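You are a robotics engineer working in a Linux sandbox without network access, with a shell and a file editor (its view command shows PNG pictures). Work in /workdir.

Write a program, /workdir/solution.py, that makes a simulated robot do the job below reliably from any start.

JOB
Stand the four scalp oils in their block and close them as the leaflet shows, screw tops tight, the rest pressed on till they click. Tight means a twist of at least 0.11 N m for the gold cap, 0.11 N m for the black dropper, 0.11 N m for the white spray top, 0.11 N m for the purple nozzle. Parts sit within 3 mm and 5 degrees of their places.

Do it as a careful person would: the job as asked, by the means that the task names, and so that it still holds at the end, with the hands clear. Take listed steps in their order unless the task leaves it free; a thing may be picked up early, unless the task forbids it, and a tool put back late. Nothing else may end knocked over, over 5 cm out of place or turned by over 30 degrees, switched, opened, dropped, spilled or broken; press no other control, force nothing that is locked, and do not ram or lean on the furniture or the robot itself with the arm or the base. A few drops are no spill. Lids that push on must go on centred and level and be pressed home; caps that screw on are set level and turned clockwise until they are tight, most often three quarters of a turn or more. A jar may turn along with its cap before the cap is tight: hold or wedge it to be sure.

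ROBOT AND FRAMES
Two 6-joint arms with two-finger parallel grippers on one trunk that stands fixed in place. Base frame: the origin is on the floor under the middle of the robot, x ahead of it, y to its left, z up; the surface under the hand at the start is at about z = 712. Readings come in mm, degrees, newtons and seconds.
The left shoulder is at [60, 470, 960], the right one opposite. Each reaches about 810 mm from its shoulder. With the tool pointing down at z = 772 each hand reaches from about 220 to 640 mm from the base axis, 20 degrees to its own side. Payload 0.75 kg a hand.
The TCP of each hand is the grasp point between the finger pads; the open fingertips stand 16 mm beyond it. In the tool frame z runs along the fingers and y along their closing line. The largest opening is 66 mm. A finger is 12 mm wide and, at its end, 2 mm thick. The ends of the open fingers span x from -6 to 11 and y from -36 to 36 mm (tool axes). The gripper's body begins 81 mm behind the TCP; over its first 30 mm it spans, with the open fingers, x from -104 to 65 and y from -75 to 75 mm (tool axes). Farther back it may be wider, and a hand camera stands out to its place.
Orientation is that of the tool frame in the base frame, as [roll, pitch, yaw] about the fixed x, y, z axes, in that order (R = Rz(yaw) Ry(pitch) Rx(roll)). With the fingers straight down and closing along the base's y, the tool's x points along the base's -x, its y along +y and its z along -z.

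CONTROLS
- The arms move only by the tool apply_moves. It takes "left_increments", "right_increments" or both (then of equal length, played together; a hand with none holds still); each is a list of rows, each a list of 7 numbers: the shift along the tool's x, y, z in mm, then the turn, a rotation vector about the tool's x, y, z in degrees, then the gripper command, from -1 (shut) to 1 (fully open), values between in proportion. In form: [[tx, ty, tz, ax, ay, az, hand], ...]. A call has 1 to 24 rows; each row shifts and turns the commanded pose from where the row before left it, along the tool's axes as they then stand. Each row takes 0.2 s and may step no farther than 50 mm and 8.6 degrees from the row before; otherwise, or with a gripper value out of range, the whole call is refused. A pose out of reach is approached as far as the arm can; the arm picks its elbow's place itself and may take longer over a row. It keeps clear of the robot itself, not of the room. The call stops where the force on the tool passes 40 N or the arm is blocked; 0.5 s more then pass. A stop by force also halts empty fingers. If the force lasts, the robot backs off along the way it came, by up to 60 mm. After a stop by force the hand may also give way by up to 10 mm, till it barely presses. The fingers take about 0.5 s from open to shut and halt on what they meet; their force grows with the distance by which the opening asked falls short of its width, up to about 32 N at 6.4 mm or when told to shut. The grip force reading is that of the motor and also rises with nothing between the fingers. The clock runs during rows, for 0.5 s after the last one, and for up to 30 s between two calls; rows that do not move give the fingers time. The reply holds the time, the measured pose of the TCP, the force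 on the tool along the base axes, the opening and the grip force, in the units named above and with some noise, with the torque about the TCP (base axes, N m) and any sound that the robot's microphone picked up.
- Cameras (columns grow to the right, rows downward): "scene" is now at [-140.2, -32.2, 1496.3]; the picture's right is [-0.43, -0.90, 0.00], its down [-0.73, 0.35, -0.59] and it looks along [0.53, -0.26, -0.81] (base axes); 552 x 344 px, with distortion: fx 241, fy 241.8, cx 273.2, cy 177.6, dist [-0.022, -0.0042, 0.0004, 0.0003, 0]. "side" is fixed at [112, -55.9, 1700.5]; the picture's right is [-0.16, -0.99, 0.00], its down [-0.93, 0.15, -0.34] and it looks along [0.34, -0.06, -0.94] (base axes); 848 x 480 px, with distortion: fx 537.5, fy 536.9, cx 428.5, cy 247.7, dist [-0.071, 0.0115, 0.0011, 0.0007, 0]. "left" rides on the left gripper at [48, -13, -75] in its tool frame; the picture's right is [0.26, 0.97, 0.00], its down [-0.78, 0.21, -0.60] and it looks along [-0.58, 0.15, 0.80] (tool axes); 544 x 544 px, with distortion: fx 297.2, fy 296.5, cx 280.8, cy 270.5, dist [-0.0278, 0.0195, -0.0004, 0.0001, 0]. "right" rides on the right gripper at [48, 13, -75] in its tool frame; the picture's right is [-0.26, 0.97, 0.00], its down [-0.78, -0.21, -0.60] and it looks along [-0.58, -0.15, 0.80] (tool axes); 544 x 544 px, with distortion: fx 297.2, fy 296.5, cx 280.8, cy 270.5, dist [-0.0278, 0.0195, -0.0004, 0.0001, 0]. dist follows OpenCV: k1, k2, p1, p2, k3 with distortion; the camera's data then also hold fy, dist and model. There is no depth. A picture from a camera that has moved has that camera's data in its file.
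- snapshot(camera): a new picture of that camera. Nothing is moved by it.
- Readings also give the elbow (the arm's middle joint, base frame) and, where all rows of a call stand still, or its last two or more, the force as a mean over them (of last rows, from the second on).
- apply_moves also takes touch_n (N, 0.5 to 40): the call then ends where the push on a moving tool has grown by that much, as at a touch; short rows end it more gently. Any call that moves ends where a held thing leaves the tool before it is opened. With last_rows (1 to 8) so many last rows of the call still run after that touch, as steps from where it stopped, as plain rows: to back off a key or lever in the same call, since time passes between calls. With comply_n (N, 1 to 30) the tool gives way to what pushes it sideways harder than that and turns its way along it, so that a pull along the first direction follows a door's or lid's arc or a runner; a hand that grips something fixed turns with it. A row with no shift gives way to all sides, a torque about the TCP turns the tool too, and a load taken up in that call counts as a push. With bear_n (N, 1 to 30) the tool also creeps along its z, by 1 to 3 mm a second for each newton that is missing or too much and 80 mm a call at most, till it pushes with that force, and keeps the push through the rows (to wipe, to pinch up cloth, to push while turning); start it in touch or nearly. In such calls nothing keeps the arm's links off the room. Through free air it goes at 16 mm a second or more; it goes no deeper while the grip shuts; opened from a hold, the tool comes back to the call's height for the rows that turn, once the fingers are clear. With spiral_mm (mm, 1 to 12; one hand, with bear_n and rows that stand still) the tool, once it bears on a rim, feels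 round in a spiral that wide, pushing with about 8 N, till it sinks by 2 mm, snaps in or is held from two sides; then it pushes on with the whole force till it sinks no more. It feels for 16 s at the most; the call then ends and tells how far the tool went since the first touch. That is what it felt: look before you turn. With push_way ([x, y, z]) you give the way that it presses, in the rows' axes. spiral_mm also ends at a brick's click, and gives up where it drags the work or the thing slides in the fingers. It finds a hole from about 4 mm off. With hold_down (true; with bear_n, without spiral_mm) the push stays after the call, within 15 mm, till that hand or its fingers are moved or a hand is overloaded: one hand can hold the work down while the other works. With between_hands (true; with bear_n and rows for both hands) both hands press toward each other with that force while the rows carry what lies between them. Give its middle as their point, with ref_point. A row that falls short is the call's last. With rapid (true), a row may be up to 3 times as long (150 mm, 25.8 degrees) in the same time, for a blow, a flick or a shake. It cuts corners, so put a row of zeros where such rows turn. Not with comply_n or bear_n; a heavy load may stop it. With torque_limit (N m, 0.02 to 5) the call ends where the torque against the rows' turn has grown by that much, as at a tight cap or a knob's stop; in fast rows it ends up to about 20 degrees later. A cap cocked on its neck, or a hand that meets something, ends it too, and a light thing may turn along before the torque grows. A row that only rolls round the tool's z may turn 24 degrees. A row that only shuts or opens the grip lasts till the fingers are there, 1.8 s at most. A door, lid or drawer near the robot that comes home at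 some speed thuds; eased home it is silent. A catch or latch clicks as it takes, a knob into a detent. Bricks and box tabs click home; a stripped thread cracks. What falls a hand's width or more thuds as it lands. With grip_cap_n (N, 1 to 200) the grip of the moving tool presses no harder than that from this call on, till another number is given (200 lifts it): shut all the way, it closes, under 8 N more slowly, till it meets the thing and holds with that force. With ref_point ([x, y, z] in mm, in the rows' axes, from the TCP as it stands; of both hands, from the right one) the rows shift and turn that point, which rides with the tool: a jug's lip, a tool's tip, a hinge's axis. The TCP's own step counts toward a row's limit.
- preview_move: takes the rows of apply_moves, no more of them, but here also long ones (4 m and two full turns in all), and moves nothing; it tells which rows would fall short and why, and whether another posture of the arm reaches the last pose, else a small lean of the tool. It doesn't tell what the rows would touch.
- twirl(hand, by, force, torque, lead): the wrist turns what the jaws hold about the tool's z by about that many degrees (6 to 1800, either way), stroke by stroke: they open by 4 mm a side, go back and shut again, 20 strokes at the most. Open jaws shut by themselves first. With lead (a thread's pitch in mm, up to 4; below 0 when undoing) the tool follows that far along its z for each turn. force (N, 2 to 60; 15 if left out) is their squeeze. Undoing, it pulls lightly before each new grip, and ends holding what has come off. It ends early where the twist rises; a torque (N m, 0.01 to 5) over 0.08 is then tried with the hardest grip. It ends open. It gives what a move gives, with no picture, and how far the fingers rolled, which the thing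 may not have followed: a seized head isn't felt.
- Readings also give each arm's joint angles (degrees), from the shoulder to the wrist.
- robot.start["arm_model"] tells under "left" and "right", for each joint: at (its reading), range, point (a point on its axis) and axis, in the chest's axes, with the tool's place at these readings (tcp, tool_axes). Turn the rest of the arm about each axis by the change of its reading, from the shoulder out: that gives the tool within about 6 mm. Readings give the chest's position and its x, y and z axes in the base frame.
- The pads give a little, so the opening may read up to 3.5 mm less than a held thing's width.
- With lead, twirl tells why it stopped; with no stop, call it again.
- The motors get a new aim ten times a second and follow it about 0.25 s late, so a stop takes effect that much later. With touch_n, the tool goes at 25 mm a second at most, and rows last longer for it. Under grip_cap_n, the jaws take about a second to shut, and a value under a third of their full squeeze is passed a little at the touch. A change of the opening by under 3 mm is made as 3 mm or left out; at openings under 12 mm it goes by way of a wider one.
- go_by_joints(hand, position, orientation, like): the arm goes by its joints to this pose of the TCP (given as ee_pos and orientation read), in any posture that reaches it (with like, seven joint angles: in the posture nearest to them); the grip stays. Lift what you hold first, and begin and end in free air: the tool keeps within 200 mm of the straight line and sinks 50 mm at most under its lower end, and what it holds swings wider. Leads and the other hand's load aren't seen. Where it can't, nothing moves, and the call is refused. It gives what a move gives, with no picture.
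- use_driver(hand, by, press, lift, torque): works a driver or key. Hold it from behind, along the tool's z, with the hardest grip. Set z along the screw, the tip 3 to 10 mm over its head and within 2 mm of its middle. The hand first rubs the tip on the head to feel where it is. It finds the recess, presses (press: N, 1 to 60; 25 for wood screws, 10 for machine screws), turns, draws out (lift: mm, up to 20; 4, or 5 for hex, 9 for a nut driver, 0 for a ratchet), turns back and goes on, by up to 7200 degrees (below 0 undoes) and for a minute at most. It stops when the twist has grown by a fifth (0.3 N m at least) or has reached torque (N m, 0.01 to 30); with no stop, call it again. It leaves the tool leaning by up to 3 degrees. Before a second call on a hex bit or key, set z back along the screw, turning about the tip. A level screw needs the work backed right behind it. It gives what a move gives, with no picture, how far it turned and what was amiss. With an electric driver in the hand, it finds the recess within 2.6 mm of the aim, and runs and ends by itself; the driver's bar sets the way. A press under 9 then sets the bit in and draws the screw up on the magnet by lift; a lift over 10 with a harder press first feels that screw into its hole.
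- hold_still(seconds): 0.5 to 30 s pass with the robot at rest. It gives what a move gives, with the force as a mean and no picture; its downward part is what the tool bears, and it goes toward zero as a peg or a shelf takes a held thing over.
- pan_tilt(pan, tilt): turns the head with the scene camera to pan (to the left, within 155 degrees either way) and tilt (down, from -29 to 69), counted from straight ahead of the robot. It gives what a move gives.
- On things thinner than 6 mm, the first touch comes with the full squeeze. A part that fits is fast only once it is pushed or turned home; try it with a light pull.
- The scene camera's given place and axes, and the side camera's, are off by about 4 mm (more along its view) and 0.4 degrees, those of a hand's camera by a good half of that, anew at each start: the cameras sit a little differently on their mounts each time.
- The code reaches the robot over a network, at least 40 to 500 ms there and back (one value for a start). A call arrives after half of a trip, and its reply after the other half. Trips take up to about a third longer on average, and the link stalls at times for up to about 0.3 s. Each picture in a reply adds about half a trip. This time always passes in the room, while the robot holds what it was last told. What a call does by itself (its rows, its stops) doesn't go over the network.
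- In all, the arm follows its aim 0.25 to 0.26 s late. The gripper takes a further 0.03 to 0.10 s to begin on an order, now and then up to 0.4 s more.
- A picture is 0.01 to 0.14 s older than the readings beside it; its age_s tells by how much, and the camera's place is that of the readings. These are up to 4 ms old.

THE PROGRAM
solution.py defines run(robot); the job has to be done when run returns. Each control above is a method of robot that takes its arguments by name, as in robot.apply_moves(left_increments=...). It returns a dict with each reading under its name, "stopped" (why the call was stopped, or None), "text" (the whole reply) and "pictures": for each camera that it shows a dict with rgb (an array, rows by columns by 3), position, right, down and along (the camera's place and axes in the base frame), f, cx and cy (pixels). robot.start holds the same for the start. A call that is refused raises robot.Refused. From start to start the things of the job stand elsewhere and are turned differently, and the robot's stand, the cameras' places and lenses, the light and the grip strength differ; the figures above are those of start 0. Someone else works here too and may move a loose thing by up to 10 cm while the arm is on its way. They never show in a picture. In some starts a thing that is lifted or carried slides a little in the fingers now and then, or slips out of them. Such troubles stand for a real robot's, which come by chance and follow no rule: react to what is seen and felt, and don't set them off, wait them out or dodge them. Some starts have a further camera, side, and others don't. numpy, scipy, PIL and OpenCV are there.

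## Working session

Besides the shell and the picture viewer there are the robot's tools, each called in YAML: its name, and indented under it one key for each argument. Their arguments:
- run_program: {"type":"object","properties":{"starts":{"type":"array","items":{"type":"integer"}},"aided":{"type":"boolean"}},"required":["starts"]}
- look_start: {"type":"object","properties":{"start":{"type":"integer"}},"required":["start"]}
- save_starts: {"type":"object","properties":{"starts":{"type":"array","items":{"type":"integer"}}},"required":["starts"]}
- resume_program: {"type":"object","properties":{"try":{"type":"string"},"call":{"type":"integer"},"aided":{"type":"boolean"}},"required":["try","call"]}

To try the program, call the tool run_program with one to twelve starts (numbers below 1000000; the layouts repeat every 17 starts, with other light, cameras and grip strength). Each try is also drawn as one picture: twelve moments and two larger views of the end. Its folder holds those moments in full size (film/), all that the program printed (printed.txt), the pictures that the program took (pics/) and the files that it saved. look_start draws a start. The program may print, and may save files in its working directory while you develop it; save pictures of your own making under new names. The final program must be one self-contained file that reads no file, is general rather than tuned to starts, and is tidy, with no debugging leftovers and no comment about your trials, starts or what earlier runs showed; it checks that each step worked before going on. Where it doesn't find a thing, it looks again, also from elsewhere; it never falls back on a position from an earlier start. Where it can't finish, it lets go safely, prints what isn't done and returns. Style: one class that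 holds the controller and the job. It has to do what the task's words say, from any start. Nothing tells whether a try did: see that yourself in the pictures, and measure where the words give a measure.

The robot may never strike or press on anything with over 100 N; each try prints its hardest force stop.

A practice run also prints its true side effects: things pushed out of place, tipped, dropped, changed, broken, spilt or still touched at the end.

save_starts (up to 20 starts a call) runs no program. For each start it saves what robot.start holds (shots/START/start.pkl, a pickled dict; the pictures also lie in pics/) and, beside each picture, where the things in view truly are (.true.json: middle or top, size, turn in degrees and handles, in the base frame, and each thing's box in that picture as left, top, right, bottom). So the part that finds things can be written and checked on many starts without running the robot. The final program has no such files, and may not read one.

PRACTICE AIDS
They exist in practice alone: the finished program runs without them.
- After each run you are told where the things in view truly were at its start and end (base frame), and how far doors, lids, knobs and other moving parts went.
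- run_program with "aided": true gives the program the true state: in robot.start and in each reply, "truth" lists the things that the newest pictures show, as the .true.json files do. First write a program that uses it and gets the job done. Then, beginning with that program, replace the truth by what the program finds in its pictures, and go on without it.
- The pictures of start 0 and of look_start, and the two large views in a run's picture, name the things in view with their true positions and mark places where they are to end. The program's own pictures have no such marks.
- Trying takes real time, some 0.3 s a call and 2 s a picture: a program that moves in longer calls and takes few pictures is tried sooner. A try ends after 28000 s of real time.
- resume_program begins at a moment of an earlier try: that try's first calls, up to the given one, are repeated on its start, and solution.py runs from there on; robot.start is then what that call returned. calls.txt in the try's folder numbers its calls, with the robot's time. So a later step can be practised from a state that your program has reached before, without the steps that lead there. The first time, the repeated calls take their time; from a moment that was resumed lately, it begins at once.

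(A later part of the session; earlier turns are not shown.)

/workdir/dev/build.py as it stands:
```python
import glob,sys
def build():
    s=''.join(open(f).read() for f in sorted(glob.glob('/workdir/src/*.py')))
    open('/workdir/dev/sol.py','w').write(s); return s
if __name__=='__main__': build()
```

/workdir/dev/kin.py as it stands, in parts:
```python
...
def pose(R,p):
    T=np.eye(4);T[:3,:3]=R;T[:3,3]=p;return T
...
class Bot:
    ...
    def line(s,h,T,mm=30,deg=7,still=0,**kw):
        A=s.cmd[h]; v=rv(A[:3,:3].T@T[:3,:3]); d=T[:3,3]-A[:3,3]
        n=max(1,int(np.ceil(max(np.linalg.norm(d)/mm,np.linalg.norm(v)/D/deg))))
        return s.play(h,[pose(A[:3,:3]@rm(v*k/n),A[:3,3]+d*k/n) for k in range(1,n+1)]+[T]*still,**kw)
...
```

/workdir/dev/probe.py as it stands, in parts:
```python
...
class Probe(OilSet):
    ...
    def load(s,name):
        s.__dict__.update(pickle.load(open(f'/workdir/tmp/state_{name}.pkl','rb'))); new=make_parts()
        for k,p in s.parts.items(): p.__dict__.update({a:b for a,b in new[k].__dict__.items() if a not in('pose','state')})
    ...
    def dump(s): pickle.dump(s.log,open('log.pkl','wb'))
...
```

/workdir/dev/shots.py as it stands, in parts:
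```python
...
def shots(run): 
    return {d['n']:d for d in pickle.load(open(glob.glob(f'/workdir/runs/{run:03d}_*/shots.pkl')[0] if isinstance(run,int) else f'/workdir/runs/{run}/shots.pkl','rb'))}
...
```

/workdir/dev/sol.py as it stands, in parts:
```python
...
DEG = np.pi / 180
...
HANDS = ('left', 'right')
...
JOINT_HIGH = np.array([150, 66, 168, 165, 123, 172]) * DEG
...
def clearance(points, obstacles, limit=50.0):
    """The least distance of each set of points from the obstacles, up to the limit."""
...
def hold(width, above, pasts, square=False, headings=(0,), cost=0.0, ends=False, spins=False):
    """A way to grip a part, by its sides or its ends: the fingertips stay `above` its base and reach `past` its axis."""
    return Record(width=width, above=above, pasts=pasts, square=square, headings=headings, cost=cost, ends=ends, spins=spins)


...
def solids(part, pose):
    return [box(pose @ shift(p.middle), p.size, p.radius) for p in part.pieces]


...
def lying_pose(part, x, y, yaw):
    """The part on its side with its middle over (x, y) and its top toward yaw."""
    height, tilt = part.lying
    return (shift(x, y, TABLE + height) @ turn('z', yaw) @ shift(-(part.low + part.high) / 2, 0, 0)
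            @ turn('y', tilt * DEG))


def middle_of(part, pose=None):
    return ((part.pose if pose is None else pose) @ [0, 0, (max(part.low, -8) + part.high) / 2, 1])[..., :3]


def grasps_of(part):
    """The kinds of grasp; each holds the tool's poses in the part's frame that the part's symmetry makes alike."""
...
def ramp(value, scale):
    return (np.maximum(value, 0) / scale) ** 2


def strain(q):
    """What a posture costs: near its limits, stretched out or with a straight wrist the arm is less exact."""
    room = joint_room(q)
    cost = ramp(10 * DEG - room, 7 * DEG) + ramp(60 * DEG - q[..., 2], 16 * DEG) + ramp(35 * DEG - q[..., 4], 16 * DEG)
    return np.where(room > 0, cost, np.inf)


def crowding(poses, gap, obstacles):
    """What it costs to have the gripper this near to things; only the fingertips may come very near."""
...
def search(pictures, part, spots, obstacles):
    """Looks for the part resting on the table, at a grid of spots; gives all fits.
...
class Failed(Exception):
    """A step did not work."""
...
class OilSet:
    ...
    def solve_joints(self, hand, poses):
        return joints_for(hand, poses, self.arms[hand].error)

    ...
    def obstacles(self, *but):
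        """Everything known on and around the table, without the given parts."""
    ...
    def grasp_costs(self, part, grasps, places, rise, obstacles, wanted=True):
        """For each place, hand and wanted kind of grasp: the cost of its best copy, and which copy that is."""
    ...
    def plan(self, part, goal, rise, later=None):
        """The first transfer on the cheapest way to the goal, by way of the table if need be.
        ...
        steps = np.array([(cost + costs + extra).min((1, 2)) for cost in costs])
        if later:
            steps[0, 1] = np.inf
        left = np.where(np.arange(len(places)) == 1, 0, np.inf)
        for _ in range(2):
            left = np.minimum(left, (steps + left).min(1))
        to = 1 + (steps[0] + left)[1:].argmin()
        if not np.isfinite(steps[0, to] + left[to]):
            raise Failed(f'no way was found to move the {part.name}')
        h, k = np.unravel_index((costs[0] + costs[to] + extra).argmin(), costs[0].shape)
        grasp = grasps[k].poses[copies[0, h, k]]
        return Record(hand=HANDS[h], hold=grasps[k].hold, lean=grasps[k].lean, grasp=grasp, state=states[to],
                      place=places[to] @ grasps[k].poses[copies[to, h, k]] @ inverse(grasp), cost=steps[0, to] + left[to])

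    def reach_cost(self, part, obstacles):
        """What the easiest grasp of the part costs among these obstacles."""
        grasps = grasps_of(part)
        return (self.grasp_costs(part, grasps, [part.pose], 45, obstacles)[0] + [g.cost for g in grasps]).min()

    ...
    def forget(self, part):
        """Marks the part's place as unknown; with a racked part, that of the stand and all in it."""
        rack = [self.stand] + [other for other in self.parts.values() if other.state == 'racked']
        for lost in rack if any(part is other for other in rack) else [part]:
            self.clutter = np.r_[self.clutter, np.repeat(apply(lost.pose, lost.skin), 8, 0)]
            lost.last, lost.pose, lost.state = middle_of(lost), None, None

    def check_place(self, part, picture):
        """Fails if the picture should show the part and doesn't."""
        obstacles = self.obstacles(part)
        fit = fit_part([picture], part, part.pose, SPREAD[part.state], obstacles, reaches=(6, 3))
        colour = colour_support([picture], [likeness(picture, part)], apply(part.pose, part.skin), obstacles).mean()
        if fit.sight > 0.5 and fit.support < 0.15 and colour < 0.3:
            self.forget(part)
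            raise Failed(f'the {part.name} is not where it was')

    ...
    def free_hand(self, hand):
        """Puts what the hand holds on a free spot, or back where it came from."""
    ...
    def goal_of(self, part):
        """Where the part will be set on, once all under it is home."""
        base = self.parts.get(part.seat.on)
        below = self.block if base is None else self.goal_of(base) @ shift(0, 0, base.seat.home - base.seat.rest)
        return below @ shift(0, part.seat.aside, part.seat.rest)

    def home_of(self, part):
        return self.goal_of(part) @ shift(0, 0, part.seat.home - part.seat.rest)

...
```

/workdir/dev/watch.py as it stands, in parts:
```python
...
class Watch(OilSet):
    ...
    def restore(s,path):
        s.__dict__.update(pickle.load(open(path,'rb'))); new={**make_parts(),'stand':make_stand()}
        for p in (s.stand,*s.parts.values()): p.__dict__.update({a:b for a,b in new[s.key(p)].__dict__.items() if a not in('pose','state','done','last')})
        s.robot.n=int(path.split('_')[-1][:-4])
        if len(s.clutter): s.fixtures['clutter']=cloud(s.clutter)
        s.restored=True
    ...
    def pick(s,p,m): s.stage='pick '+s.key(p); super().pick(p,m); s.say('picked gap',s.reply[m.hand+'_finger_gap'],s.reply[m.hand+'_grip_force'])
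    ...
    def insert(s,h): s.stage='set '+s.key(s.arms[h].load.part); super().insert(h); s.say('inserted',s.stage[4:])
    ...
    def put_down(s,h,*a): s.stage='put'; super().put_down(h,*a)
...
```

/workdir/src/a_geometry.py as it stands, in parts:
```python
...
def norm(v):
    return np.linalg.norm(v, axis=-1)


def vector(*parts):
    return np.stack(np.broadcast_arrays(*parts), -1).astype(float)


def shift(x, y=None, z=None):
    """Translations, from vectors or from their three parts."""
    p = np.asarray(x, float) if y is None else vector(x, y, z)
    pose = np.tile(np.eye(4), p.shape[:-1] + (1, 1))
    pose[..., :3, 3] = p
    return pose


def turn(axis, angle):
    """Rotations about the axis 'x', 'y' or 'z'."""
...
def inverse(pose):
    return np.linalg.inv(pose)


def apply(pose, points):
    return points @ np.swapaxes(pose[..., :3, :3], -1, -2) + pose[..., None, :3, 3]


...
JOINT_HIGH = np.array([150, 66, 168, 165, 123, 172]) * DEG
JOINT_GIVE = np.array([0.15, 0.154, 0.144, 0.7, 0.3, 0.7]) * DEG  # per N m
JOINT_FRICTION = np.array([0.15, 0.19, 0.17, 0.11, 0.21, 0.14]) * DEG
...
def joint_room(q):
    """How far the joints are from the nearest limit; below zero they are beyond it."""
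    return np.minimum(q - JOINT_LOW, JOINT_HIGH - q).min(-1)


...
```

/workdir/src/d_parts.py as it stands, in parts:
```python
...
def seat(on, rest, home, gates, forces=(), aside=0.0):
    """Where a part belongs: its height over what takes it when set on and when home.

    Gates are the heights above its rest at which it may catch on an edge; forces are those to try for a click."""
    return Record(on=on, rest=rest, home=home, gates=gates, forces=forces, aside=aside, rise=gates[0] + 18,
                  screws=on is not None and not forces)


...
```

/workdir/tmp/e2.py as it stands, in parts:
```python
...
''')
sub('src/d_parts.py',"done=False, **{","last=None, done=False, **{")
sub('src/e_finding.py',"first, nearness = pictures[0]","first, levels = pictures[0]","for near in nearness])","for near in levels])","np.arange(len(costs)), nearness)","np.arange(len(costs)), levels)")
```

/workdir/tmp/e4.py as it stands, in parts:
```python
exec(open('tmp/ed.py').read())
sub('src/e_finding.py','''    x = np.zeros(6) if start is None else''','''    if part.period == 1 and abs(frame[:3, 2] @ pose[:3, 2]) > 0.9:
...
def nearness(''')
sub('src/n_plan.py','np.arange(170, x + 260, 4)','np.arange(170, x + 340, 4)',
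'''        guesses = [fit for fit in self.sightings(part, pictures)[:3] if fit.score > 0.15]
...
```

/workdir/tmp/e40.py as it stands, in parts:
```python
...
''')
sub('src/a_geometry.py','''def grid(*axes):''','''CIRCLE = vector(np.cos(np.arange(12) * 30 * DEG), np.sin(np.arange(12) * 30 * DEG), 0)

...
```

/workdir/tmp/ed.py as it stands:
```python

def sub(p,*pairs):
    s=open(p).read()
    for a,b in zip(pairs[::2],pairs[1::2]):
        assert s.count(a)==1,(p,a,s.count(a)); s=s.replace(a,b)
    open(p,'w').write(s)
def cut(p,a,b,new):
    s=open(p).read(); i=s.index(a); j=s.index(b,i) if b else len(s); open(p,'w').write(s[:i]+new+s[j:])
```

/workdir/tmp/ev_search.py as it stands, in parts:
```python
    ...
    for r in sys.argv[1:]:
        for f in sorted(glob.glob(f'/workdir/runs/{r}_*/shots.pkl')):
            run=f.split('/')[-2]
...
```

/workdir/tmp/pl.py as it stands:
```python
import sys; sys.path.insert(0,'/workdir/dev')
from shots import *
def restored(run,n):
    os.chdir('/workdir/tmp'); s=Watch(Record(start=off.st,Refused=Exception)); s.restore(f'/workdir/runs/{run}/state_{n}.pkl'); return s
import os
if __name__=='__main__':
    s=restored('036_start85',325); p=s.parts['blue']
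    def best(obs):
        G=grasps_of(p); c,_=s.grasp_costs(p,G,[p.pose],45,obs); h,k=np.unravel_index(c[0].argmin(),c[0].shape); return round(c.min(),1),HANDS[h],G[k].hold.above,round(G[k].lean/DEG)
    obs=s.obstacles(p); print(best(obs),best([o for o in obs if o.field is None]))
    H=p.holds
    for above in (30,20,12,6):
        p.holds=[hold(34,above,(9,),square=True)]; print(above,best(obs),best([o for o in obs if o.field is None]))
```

View /workdir/tmp/a.png

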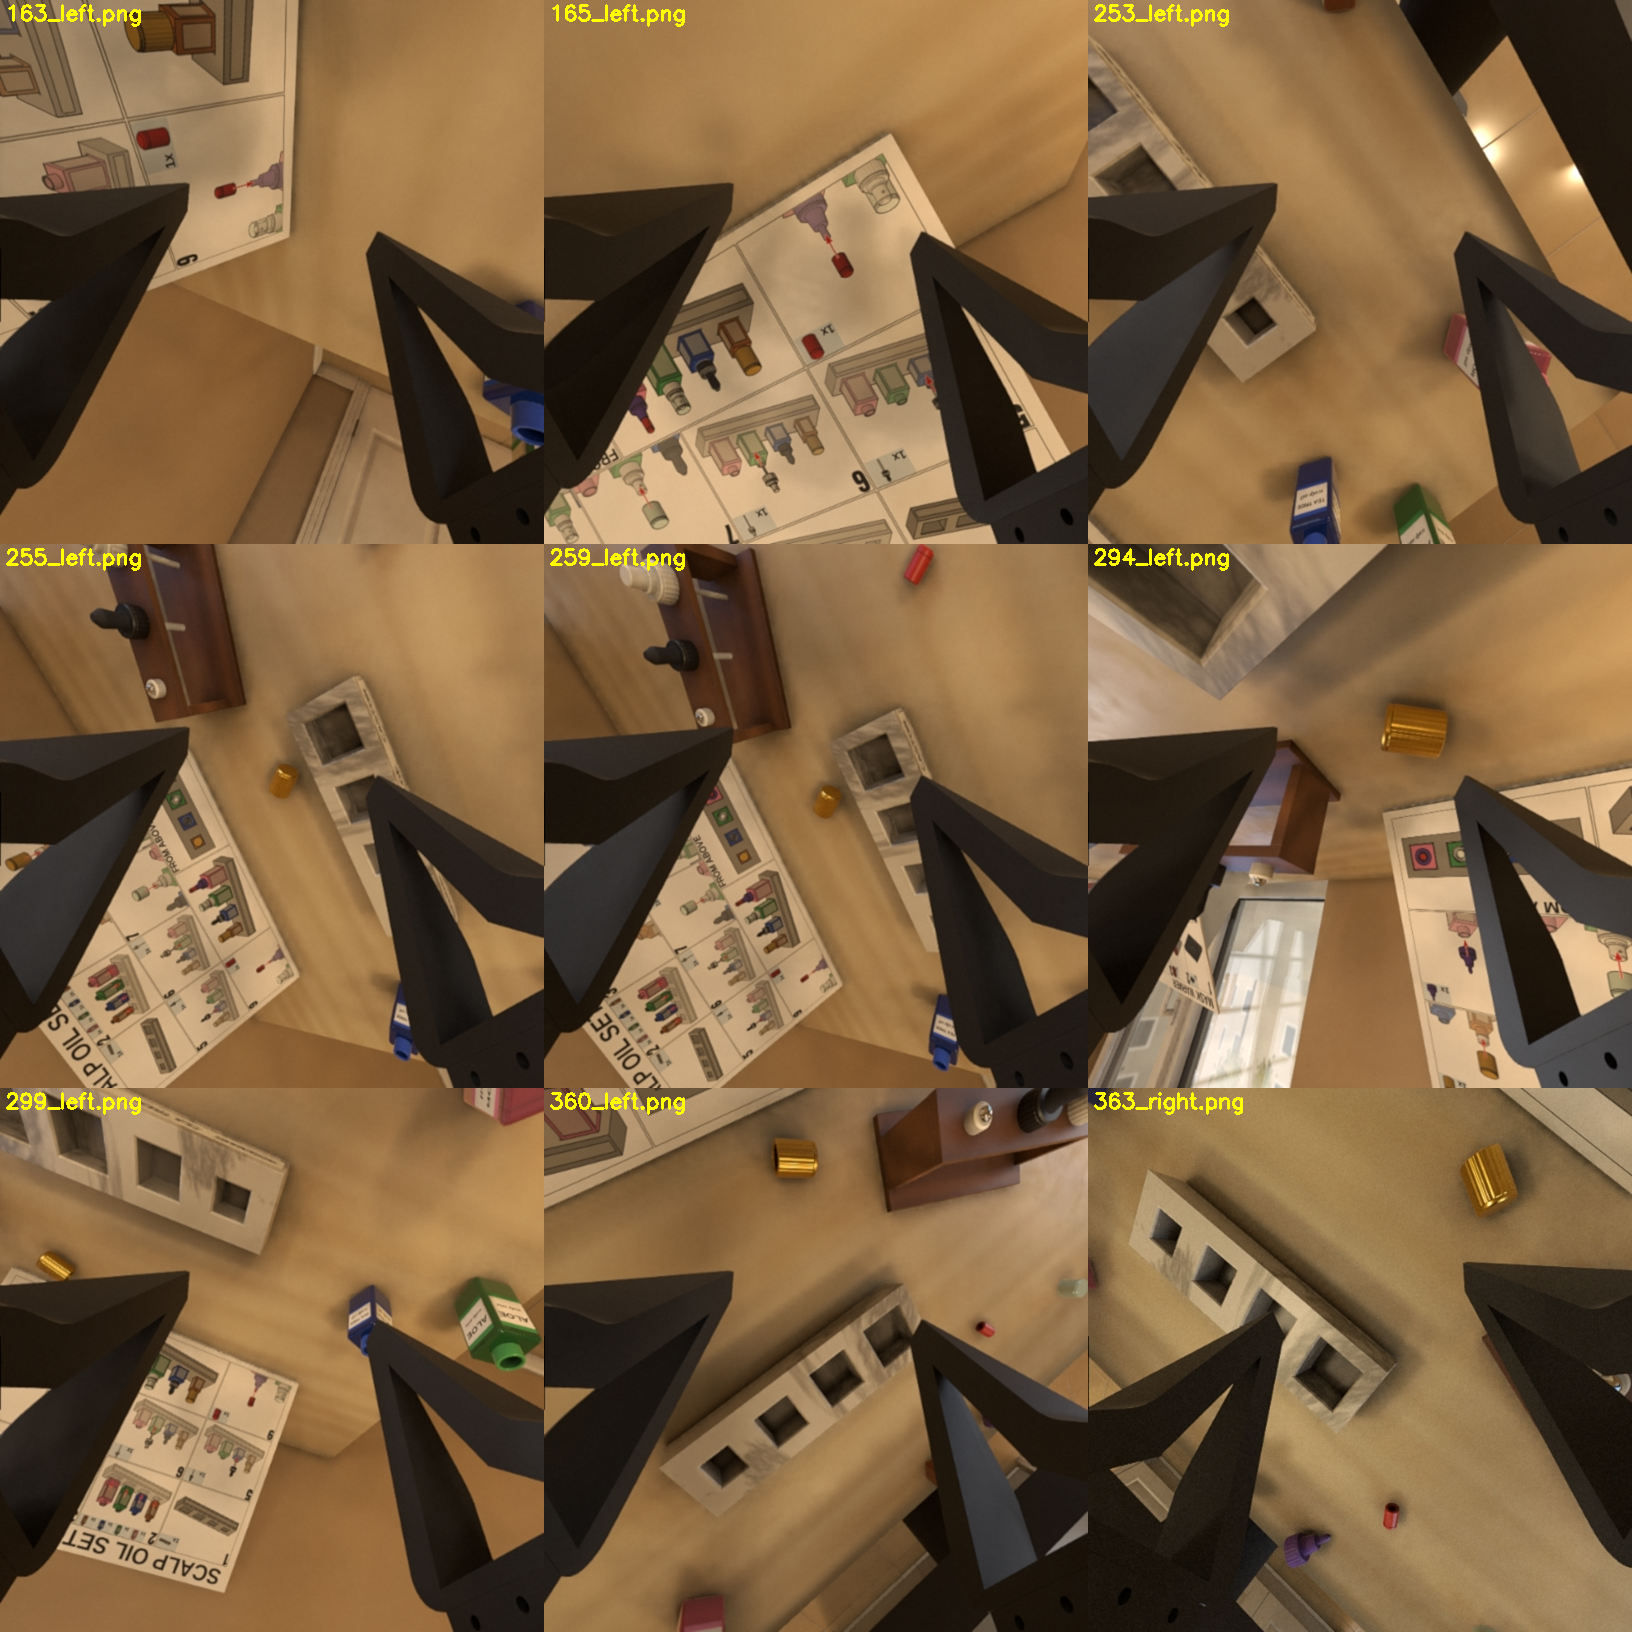

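```bash
cd /workdir/tmp && cat > t1.py <<'E'
from pl import *
import sol
s=restored('043_start129',276); p=s.parts['gold']
print({h:(s.arms[h].error[:6]/DEG).round(1) for h in HANDS})
def best(obs):
    G=grasps_of(p); c,_=s.grasp_costs(p,G,[p.pose],45,obs); h,k=np.unravel_index(c[0].argmin(),c[0].shape); return float(round(c.min(),1)),HANDS[h],G[k].hold.above,round(G[k].lean/DEG)
obs=s.obstacles(p)
for lim in (66,68,69.5):
  JOINT_HIGH[1]=lim*DEG
  for yaw in (61,-119):
    for d in (0,10,20,30,40,50):
        p.pose=lying_pose(p,617-d*.775,-15-d*.632,yaw*DEG)
        print(lim,yaw,d,best(obs),best(obs[:1]))
E
python3 t1.py
```

```text
{'left': array([-2.2,  0.7, -0.5,  5. , -0.6, -5. ]), 'right': array([-1. , -0.1,  0.3,  2.4,  1.5,  1.7])}
66 61 0 (inf, 'left', 9, -135) (inf, 'left', 9, -135)
66 61 10 (inf, 'left', 9, -135) (inf, 'left', 9, -135)
66 61 20 (inf, 'left', 9, -135) (6.3, 'right', 9, 130)
66 61 30 (inf, 'left', 9, -135) (3.1, 'right', 9, -130)
66 61 40 (inf, 'left', 9, -135) (2.1, 'right', 9, -130)
66 61 50 (inf, 'left', 9, -135) (1.5, 'right', 9, -125)
66 -119 0 (inf, 'left', 9, -135) (inf, 'left', 9, -135)
66 -119 10 (inf, 'left', 9, -135) (6.6, 'right', 20, -50)
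66 -119 20 (inf, 'left', 9, -135) (3.4, 'right', 20, -45)
66 -119 30 (inf, 'left', 9, -135) (2.3, 'right', 20, 50)
66 -119 40 (inf, 'left', 9, -135) (1.7, 'right', 20, 55)
66 -119 50 (inf, 'left', 9, -135) (1.1, 'right', 20, 55)
68 61 0 (inf, 'left', 9, -135) (inf, 'left', 9, -135)
68 61 10 (inf, 'left', 9, -135) (6.5, 'right', 9, 130)
68 61 20 (inf, 'left', 9, -135) (3.4, 'right', 9, 135)
68 61 30 (inf, 'left', 9, -135) (2.3, 'right', 9, -130)
68 61 40 (inf, 'left', 9, -135) (1.6, 'right', 9, -130)
68 61 50 (inf, 'left', 9, -135) (1.0, 'right', 9, -125)
68 -119 0 (inf, 'left', 9, -135) (6.9, 'right', 20, 50)
68 -119 10 (inf, 'left', 9, -135) (3.7, 'right', 20, -40)
68 -119 20 (inf, 'left', 9, -135) (2.6, 'right', 20, -45)
68 -119 30 (inf, 'left', 9, -135) (1.7, 'right', 20, 50)
68 -119 40 (inf, 'left', 9, -135) (1.2, 'right', 20, 55)
68 -119 50 (inf, 'left', 9, -135) (0.8, 'right', 20, 55)
69.5 61 0 (inf, 'left', 9, -135) (7.4, 'right', 9, 135)
69.5 61 10 (inf, 'left', 9, -135) (5.9, 'right', 9, 130)
69.5 61 20 (inf, 'left', 9, -135) (2.8, 'right', 9, 135)
69.5 61 30 (inf, 'left', 9, -135) (1.8, 'right', 9, -130)
69.5 61 40 (inf, 'left', 9, -135) (1.3, 'right', 9, -130)
69.5 61 50 (inf, 'left', 9, -135) (0.8, 'right', 9, -125)
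69.5 -119 0 (inf, 'left', 9, -135) (6.3, 'right', 20, -50)
69.5 -119 10 (inf, 'left', 9, -135) (3.1, 'right', 20, -40)
69.5 -119 20 (inf, 'left', 9, -135) (2.1, 'right', 20, 50)
69.5 -119 30 (inf, 'left', 9, -135) (1.4, 'right', 20, 50)
69.5 -119 40 (inf, 'left', 9, -135) (0.9, 'right', 20, 55)
69.5 -119 50 (inf, 'left', 9, -135) (0.6, 'right', 20, -55)
```

```bash
cd /workdir && grep -l "not where it was" runs/0[34]*/log.txt | while read f; do echo "$f: $(grep 'FAILED.*not where it was' $f | sed 's/.*Failed(.the //; s/ is not where it was.) / /' | cut -c1-70 | tr '\n' ';')"; done | cut -c1-220; ls runs | grep -c start; cat dev/brief.sh
```

```text
runs/031_start59/log.txt: red tip cap ['mount', 'mount', 'transfer', 'pick', 'pick', 'check_arou;
runs/034_start68/log.txt: roller ball plug ['mount', 'mount', 'transfer', 'pick', 'pick', 'refit;
runs/035_start76/log.txt: gold cap ['mount', 'mount', 'transfer', 'pick', 'pick', 'refit', 'refi;
runs/035_start80/log.txt: red tip cap ['mount', 'mount', 'transfer', 'pick', 'pick', 'refit', 'r;
runs/036_start87/log.txt: red tip cap ['mount', 'mount', 'transfer', 'pick', 'pick', 'refit', 'r;
runs/037_start95/log.txt: roller ball plug ['mount', 'mount', 'transfer', 'pick', 'pick', 'refit;
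runs/039_start103/log.txt: roller ball plug ['mount', 'mount', 'transfer', 'pick', 'pick', 'refit;
runs/039_start105/log.txt: gold cap ['mount', 'mount', 'transfer', 'pick', 'pick', 'refit', 'refi;
runs/040_start108/log.txt: roller ball plug ['mount', 'mount', 'transfer', 'pick', 'pick', 'refit;
runs/040_start111/log.txt: blue bottle ['mount', 'mount', 'transfer', 'pick', 'pick', 'refit', 'r;
runs/040_start112/log.txt: gold cap ['fetch_early', 'fetch_early', 'transfer', 'pick', 'pick', 'r;gold cap ['mount', 'mount', 'transfer', 'pick', 'pick', 'refit', 'refi;red tip cap ['mount', 'mount', 'transfer', 'pick', 
146
#!/bin/bash
for r in "$@"; do echo "#### $r"; grep -a "DROP\|plan \|FAILED\|loosen\|push_home\|thud\|crack\|strokes\|located .* False\|left the tool\|force on" runs/$r/log.txt | sed 's/^[0-9]*\/[0-9]* *loosen/L/; s/cost //; s/ [0-9.]*s$//; s/plan //; s/lean //' | cut -c1-110 | tr '\n' ';' | sed 's/;L/ L/g; s/;/\n/g'; done
```

```bash
cd /workdir/tmp && cat > t2.py <<'E'
from pl import *
import re
for f in sorted(glob.glob('/workdir/runs/0[234]*/log.txt')):
    L=open(f,errors='ignore').read()
    if 'not where it was' not in L or 'DROP' in L: continue
    d=os.path.dirname(f)
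    try: S=pickle.load(open(d+'/shots.pkl','rb'))
    except Exception: continue
    m=re.search(r'(\d+)/\d+ FAILED Failed\(.the (.*?) is not where',L)
    if not m: continue
    n=int(m[1]); prev={}
    for sh in S:
        if sh['n']>n+150: break
        for k,t in sh['seen'].items():
            if k in prev and sh['n']>=n-8 and prev[k][0]<=n and norm(np.subtract(t['centre'],prev[k][1]['centre']))>12 and prev[k][0]>n-400:
                print(d[-12:],n,m[2],'|',k,np.round(prev[k][1]['centre']),'->',np.round(t['centre']),round(norm(np.subtract(t['centre'],prev[k][1]['centre']))),'yaw',round(prev[k][1]['yaw']),round(t['yaw']))
            prev[k]=(sh['n'],t)
E
python3 t2.py 2>&1 | cut -c1-170 | head -50
```

```text
s/025_start5 1499 black dropper | black dropper [ 435. -191.  871.] -> [561. -82. 724.] 222 yaw 5 -156
s/025_start5 1499 black dropper | white spray top [ 441. -246.  776.] -> [ 411. -243.  776.] 30 yaw 13 18
s/025_start5 1499 black dropper | dropper stand [ 429. -191.  752.] -> [ 393. -190.  752.] 36 yaw -77 -72
s/025_start5 1499 black dropper | brass leg [ 296. -450.  765.] -> [ 296. -400.  765.] 50 yaw 0 0
/028_start35 813 red tip cap | brass leg [ 346. -400.  765.] -> [ 346. -450.  765.] 50 yaw 0 0
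/028_start35 813 red tip cap | red tip cap [322.  -2. 719.] -> [408.  50. 719.] 100 yaw 30 69
/028_start35 813 red tip cap | brass leg [ 346. -450.  765.] -> [ 346. -400.  765.] 50 yaw 0 0
/028_start36 808 clear spray cover | brass leg [ 296. -400.  765.] -> [ 296. -350.  765.] 50 yaw 0 0
/028_start37 460 gold cap | gold cap [ 259. -113.  753.] -> [252. -58. 724.] 63 yaw 162 163
/028_start37 460 gold cap | brass leg [ 296. -400.  765.] -> [ 296. -300.  765.] 100 yaw 0 0
/031_start59 411 red tip cap | gold cap [314.  51. 753.] -> [318.  52. 724.] 29 yaw 163 163
/031_start59 411 red tip cap | brass leg [ 296. -500.  765.] -> [ 296. -400.  765.] 100 yaw 0 0
/034_start68 505 roller ball plug | roller ball plug [354. -91. 755.] -> [358. -87. 723.] 32 yaw -61 -60
/034_start68 505 roller ball plug | brass leg [ 396. -500.  765.] -> [ 396. -600.  765.] 100 yaw 0 0
/034_start68 505 roller ball plug | brass leg [ 396. -600.  765.] -> [ 396. -650.  765.] 50 yaw 0 0
/036_start87 826 red tip cap | red tip cap [ 536. -198.  719.] -> [ 593. -185.  719.] 58 yaw 172 164
/036_start87 826 red tip cap | brass leg [ 296. -400.  765.] -> [ 296. -350.  765.] 50 yaw 0 0
/037_start95 430 roller ball plug | roller ball plug [314. -10. 751.] -> [311. -26. 720.] 35 yaw -14 -14
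/037_start95 430 roller ball plug | brass leg [ 296. -450.  765.] -> [ 296. -400.  765.] 50 yaw 0 0
039_start103 380 roller ball plug | roller ball plug [305.  90. 752.] -> [308.  96. 723.] 30 yaw 45 45
039_start103 380 roller ball plug | brass leg [ 346. -450.  765.] -> [ 346. -400.  765.] 50 yaw 0 0
039_start105 389 gold cap | brass leg [ 296. -350.  765.] -> [ 296. -300.  765.] 50 yaw 0 0
```

```bash
cd /workdir/tmp && cat > mc.py <<'E'
from pl import *
import re,sys
runs={}
for f in sorted(glob.glob('/workdir/runs/0[34]*/log.txt')):
    n=int(re.search(r'start(\d+)',f)[1]); m=re.search(r'(\d+)/\d+ == state fetch',open(f,errors='ignore').read())
    if m and os.path.exists(os.path.dirname(f)+f'/state_{m[1]}.pkl'): runs[n%17]=(f.split('/')[-2],int(m[1]))
if __name__=='__main__':
  rng=np.random.default_rng(int(sys.argv[1])); out=[]
  for lay in sorted(runs)[int(sys.argv[1])::2]:
    s=restored(*runs[lay]); line=[]
    for k in ('gold','cover','nozzle','tip'):
        p=s.parts[k]; parts=list(s.parts.values()); earlier=parts[:list(s.parts).index(k)]
        later=s.obstacles(p,*earlier)+[t for o in earlier for t in solids(o,s.home_of(o))]; now=s.obstacles(p)
        early=s.reach_cost(p,later)>max(s.reach_cost(p,now)+1,3); obs=now if early else later
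        P0=p.pose; c0=s.reach_cost(p,obs); m=middle_of(p); res=[]
        while len(res)<10:
            a=rng.uniform(0,2*np.pi); d=rng.uniform(50,100)*vector(np.cos(a),np.sin(a),0)
            P=shift(m+d)@turn('z',rng.uniform(-45,45)*DEG)@shift(-m)@P0
            if clearance(apply(P,p.points),obs[1:])<12 or middle_of(p,P)[0]<230: continue
            p.pose=P; c=[]
            for lim in (66,69): 
                JOINT_HIGH[1]=lim*DEG; c.append(s.reach_cost(p,obs))
                if np.isfinite(c[0]): break
            JOINT_HIGH[1]=66*DEG; res.append(c); out.append((lay,k,early,P,c))
        p.pose=P0
        line.append('%s%s %s %.0f: %d/%d'%(k,'*'*early,m[:2].round().astype(int),c0,sum(np.isinf(c[0]) for c in res),sum(np.isinf(c[-1]) for c in res)))
    print(lay,s.block[:2,3].round(),' | '.join(line),flush=True)
  pickle.dump(out,open(f'mc{sys.argv[1]}.pkl','wb'))
E
(OMP_NUM_THREADS=1 python3 mc.py 0 > mc0.txt 2>&1 & OMP_NUM_THREADS=1 python3 mc.py 1 > mc1.txt 2>&1; wait); cat mc0.txt mc1.txt
```

```text
Traceback (most recent call last):
  File "/workdir/tmp/mc.py", line 26, in <module>
    line.append('%s%s %s %.0f: %d/%d'%(k,'*'*early,m[:2].round().astype(int),c0,sum(np.isinf(c[0]) for c in res),sum(np.isinf(c[-1]) for c in res)))
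                                         ~~~^~~~~~
TypeError: can't multiply sequence by non-int of type 'numpy.bool'
Traceback (most recent call last):
  File "/workdir/tmp/mc.py", line 26, in <module>
    line.append('%s%s %s %.0f: %d/%d'%(k,'*'*early,m[:2].round().astype(int),c0,sum(np.isinf(c[0]) for c in res),sum(np.isinf(c[-1]) for c in res)))
                                         ~~~^~~~~~
TypeError: can't multiply sequence by non-int of type 'numpy.bool'
```

```bash
cd /workdir/tmp && sed -i "s/'\*'\*early/'*'*int(early)/" mc.py && (OMP_NUM_THREADS=1 python3 mc.py 0 > mc0.txt 2>&1 & OMP_NUM_THREADS=1 python3 mc.py 1 > mc1.txt 2>&1; wait); cat mc0.txt mc1.txt
```

```text
0 [547.  -1.] gold [ 361 -177] 0: 0/0 | cover [388   9] 0: 0/0 | nozzle [ 625 -433] 1: 0/0 | tip [ 463 -166] 0: 0/0
2 [442. 142.] gold [ 349 -110] 0: 0/0 | cover [530 163] 0: 0/0 | nozzle [ 351 -240] 0: 0/0 | tip [ 533 -197] 0: 0/0
4 [501.  95.] gold [429 207] 1: 0/0 | cover [411   8] 0: 0/0 | nozzle [ 404 -244] 0: 0/0 | tip [305  12] 0: 0/0
6 [491.  38.] gold [362 -61] 0: 0/0 | cover [ 401 -313] 0: 0/0 | nozzle [626 -90] 11: 5/4 | tip [379 105] 0: 0/0
8 [440.  90.] gold [ 381 -327] 0: 0/0 | cover [ 396 -243] 0: 0/0 | nozzle [ 372 -129] 0: 0/0 | tip [334 -31] 0: 0/0
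10 [444.  89.] gold* [528  15] 4: 6/5 | cover [ 319 -274] 0: 0/0 | nozzle [254 -95] 0: 0/0 | tip [ 389 -188] 0: 0/0
12 [446. 144.] gold [292  93] 0: 0/0 | cover [248 -96] 0: 0/0 | nozzle [352  56] 0: 0/0 | tip [236  76] 1: 0/0
14 [448. 139.] gold [ 318 -141] 0: 0/0 | cover [547 122] 0: 0/0 | nozzle [341 147] 0: 0/0 | tip [364  58] 1: 0/0
16 [498.  -7.] gold [400   7] 0: 0/0 | cover [ 360 -165] 0: 0/0 | nozzle [344 -62] 0: 0/0 | tip [ 624 -306] 2: 0/0
1 [495.  88.] gold [510 266] 0: 0/0 | cover [ 340 -195] 0: 0/0 | nozzle [403  41] 0: 0/0 | tip [321  -3] 0: 0/0
3 [448. 188.] gold [ 448 -107] 0: 0/0 | cover [ 358 -215] 0: 0/0 | nozzle [548 124] 2: 0/0 | tip [436 -41] 1: 2/1
5 [449.  91.] gold [592 108] 3: 3/1 | cover [315  62] 0: 0/0 | nozzle [ 293 -160] 0: 0/0 | tip [ 533 -261] 0: 0/0
7 [445. 139.] gold* [540  47] 4: 2/1 | cover [504 -34] 3: 4/4 | nozzle [247 -29] 0: 0/0 | tip [ 275 -125] 0: 0/0
9 [448. 191.] gold [554 199] 0: 0/0 | cover* [524  88] 0: 1/0 | nozzle [237 109] 0: 0/0 | tip [ 597 -178] 3: 5/4
11 [445.  -9.] gold [ 517 -304] 0: 0/0 | cover* [521 -71] 0: 0/0 | nozzle [ 548 -138] 1: 1/1 | tip [363  57] 0: 0/0
13 [442. -12.] gold [ 293 -185] 0: 0/0 | cover [356  86] 0: 0/0 | nozzle [ 410 -271] 0: 0/0 | tip [269 -46] 0: 0/0
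15 [494. -58.] gold [ 655 -320] 0: 0/0 | cover [ 624 -160] 1: 3/2 | nozzle [ 290 -118] 0: 0/0 | tip [ 646 -386] 1: 0/0
```

```bash
cd /workdir && cat > tmp/e1.py <<'E'
exec(open('tmp/ed.py').read())
sub('src/d_parts.py','''    """What a posture costs: near its limits, stretched out or with a straight wrist the arm is less exact."""
    room = joint_room(q)
    cost = ramp(10 * DEG - room, 7 * DEG) + ramp(60 * DEG - q[..., 2], 16 * DEG) + ramp(35 * DEG - q[..., 4], 16 * DEG)
    return np.where(room > 0, cost, np.inf)
''','''    """What a posture costs: near its limits, stretched out or with a straight wrist the arm is less exact.

    The reserve between the working limits and the joints' stops is a last resort."""
    room = joint_room(q)
    cost = ramp(10 * DEG - room, 7 * DEG) + ramp(60 * DEG - q[..., 2], 16 * DEG) + ramp(35 * DEG - q[..., 4], 16 * DEG)
    return np.where(room > 0, cost, np.where(room > -JOINT_RESERVE, cost + 15 - 4 * room / DEG, np.inf))
''')
sub('src/a_geometry.py','''JOINT_GIVE =''','''JOINT_RESERVE = 2.8 * DEG
JOINT_GIVE =''')
sub('src/n_plan.py','''            raise Failed(f'no way was found to move the {part.name}')''','''            self.forget(part)
            raise Failed(f'no way was found to move the {part.name}')''')
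E
python3 tmp/e1.py && python3 dev/build.py && grep -n "strain(\|joint_room(" dev/sol.py
```

```text
155:def joint_room(q):
625:def strain(q):
629:    room = joint_room(q)
1140:        good = joint_room(q) > 12 * DEG
1159:            self.travel(hand, q[(joint_room(q) > 10 * DEG).argmax()], gap=OPEN)
1198:            cost[live] += weight * strain(self.solve_joints(hand, shift(0, 0, height) @ poses[live]))
1297:        good = (joint_room(options) > 0) & (np.abs(options - q).max(1) < 70 * DEG)
1319:            score = room if smooth and joint_room(goals).min() > -3 * DEG else -np.inf
1376:                cost = (strain(q) + ramp(angle_between(eyes - target, np.array(toward, float)), 10 * DEG)
1611:        if room < 0 or joint_room(self.solve_joints(hand, tool)) < -DEG:
1710:        worth = seen * free * (joint_room(self.solve_joints(hand, poses)) > 2 * DEG)
1959:        if joint_room(path).min() < -2 * DEG:
```

```bash
cd /workdir && sed -i 's/cost + 15 - 4 \* room \/ DEG/cost + 25 - 2 * room \/ DEG/' src/d_parts.py && python3 dev/build.py && cd tmp && cat > t1.py <<'E'
from pl import *
from mc import runs
s=restored(*runs[6]); print(runs[6]); p=s.parts['nozzle']; P=p.pose
for d in (0,5,10,15,20,25):
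    p.pose=shift(d*.83,d*.56,0)@P; p.state='lying' if P[2,2]<.5 else 'standing'
    try: m=s.plan(p,s.goal_of(p),p.seat.rise); print(d,p.state,m.hand,round(m.lean/DEG),m.state,round(m.cost,1),(s.solve_joints(m.hand,p.pose@m.grasp)/DEG).round())
    except Failed as e: print(d,e,p.pose)
E
python3 t1.py; cat aided.py; cat drop.py
```

```text
('040_start108', 161)
0 lying right -90 lying 20.8 [32. 65. 50.  3. 27. 50.]
5 lying right -85 lying 21.1 [33. 65. 52. -9. 23. 62.]
10 lying right -85 lying 46.7 [33. 66. 49. -8. 25. 61.]
15 lying right 85 set 46.8 [  34.   67.   48.   -9.   25. -118.]
20 no way was found to move the purple nozzle None
25 no way was found to move the purple nozzle None
import sys; sys.path.insert(0,'/workdir/dev')
from watch import *
def run(robot): Watch(robot).go()
import sys; sys.path.insert(0,'/workdir/dev')
from watch import *
def run(robot): Dropper(robot,['plug','gold','dropper','spray','cover','nozzle','tip','brown','green','blue','pink'],4).go()
```

```bash
cd /workdir && cat > solution.py <<'E'
import sys; sys.path.insert(0,'/workdir/dev')
from watch import *
def run(robot):
    s=Watch(robot); s.restore('/workdir/runs/040_start108/state_161.pkl')
    p=s.parts['nozzle']; m=s.plan(p,s.goal_of(p),p.seat.rise); P=p.pose
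    s.pick(p,m); s.check_reach=lambda *a:None
    for d in np.arange(25,0,-1):
        place=shift(d*.83,d*.56,0)@P
        if joint_room(s.solve_joints(m.hand,place@inverse(s.arms[m.hand].load.pose)))>-2.5*DEG: break
    print('d',d); s.put_down(m.hand,place,'lying'); del s.check_reach
    m=s.plan(p,s.goal_of(p),p.seat.rise); print((s.solve_joints(m.hand,p.pose@m.grasp)/DEG).round(1),m.cost)
    s.pick(p,m); print('picked'); s.free_hand(m.hand)
E
```

```text
(no output)
```

resume_program:
  try: "040_start108"
  call: 161
  aided: true

```text
start 108: the program ran to its end; ended at 446 s after 48 calls; force stops 0; side effects: none; picture: runs/044_start108/film.png
truly, at the start (base frame, mm): brown square bottle middle [322.0, 32.0, 752.0], turned -76.0 degrees; blue square bottle middle [537.0, 281.0, 752.0], turned -164.0 degrees; green square bottle middle [363.0, 275.0, 760.0], turned -98.0 degrees; pink square bottle middle [350.0, 193.0, 762.0], turned -15.0 degrees; roller ball plug middle [504.0, -145.0, 795.0], turned -10.0 degrees; gold cap middle [367.0, -58.0, 724.0], turned -25.0 degrees; black dropper middle [494.0, -199.0, 787.0], turned -10.0 degrees; white spray top middle [484.0, -253.0, 776.0], turned -10.0 degrees; clear spray cover middle [405.0, -311.0, 724.0], turned -111.0 degrees; purple nozzle middle [631.0, -88.0, 723.0], turned -116.0 degrees; red tip cap middle [384.0, 106.0, 719.0], turned -109.0 degrees; dropper stand middle [494.0, -199.0, 752.0], turned -100.0 degrees; brass leg middle [346.0, -450.0, 765.0], turned 0.0 degrees; marble bottle block middle [496.0, 40.0, 729.0], turned -90.0 degrees; brass leg middle [346.0, -500.0, 765.0], turned 0.0 degrees; brass leg middle [346.0, -550.0, 765.0], turned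 0.0 degrees
truly, at the end (base frame, mm): brown square bottle middle [322.0, 32.0, 752.0], turned -76.0 degrees; blue square bottle middle [537.0, 281.0, 752.0], turned -164.0 degrees; green square bottle middle [363.0, 275.0, 760.0], turned -98.0 degrees; pink square bottle middle [350.0, 193.0, 762.0], turned -15.0 degrees; roller ball plug middle [504.0, -145.0, 795.0], turned -10.0 degrees; gold cap middle [367.0, -58.0, 724.0], turned -25.0 degrees; black dropper middle [494.0, -199.0, 787.0], turned -10.0 degrees; white spray top middle [484.0, -253.0, 776.0], turned -10.0 degrees; clear spray cover middle [405.0, -311.0, 724.0], turned -111.0 degrees; purple nozzle middle [408.0, -139.0, 723.0], turned -121.0 degrees; red tip cap middle [384.0, 106.0, 719.0], turned -109.0 degrees; dropper stand middle [494.0, -199.0, 752.0], turned -100.0 degrees; marble bottle block middle [496.0, 40.0, 729.0], turned -90.0 degrees; brass leg middle [346.0, -450.0, 765.0], turned 0.0 degrees; brass leg middle [346.0, -500.0, 765.0], turned 0.0 degrees; leg block middle [346.0, -525.0, 722.0], turned -90.0 degrees
d 11
[33.4 67.1 47.7 -8.2 25.5 60.6] 48.10017496811989
picked
```

```bash
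cd /workdir && cp tmp/aided.py solution.py
```

```text
(no output)
```

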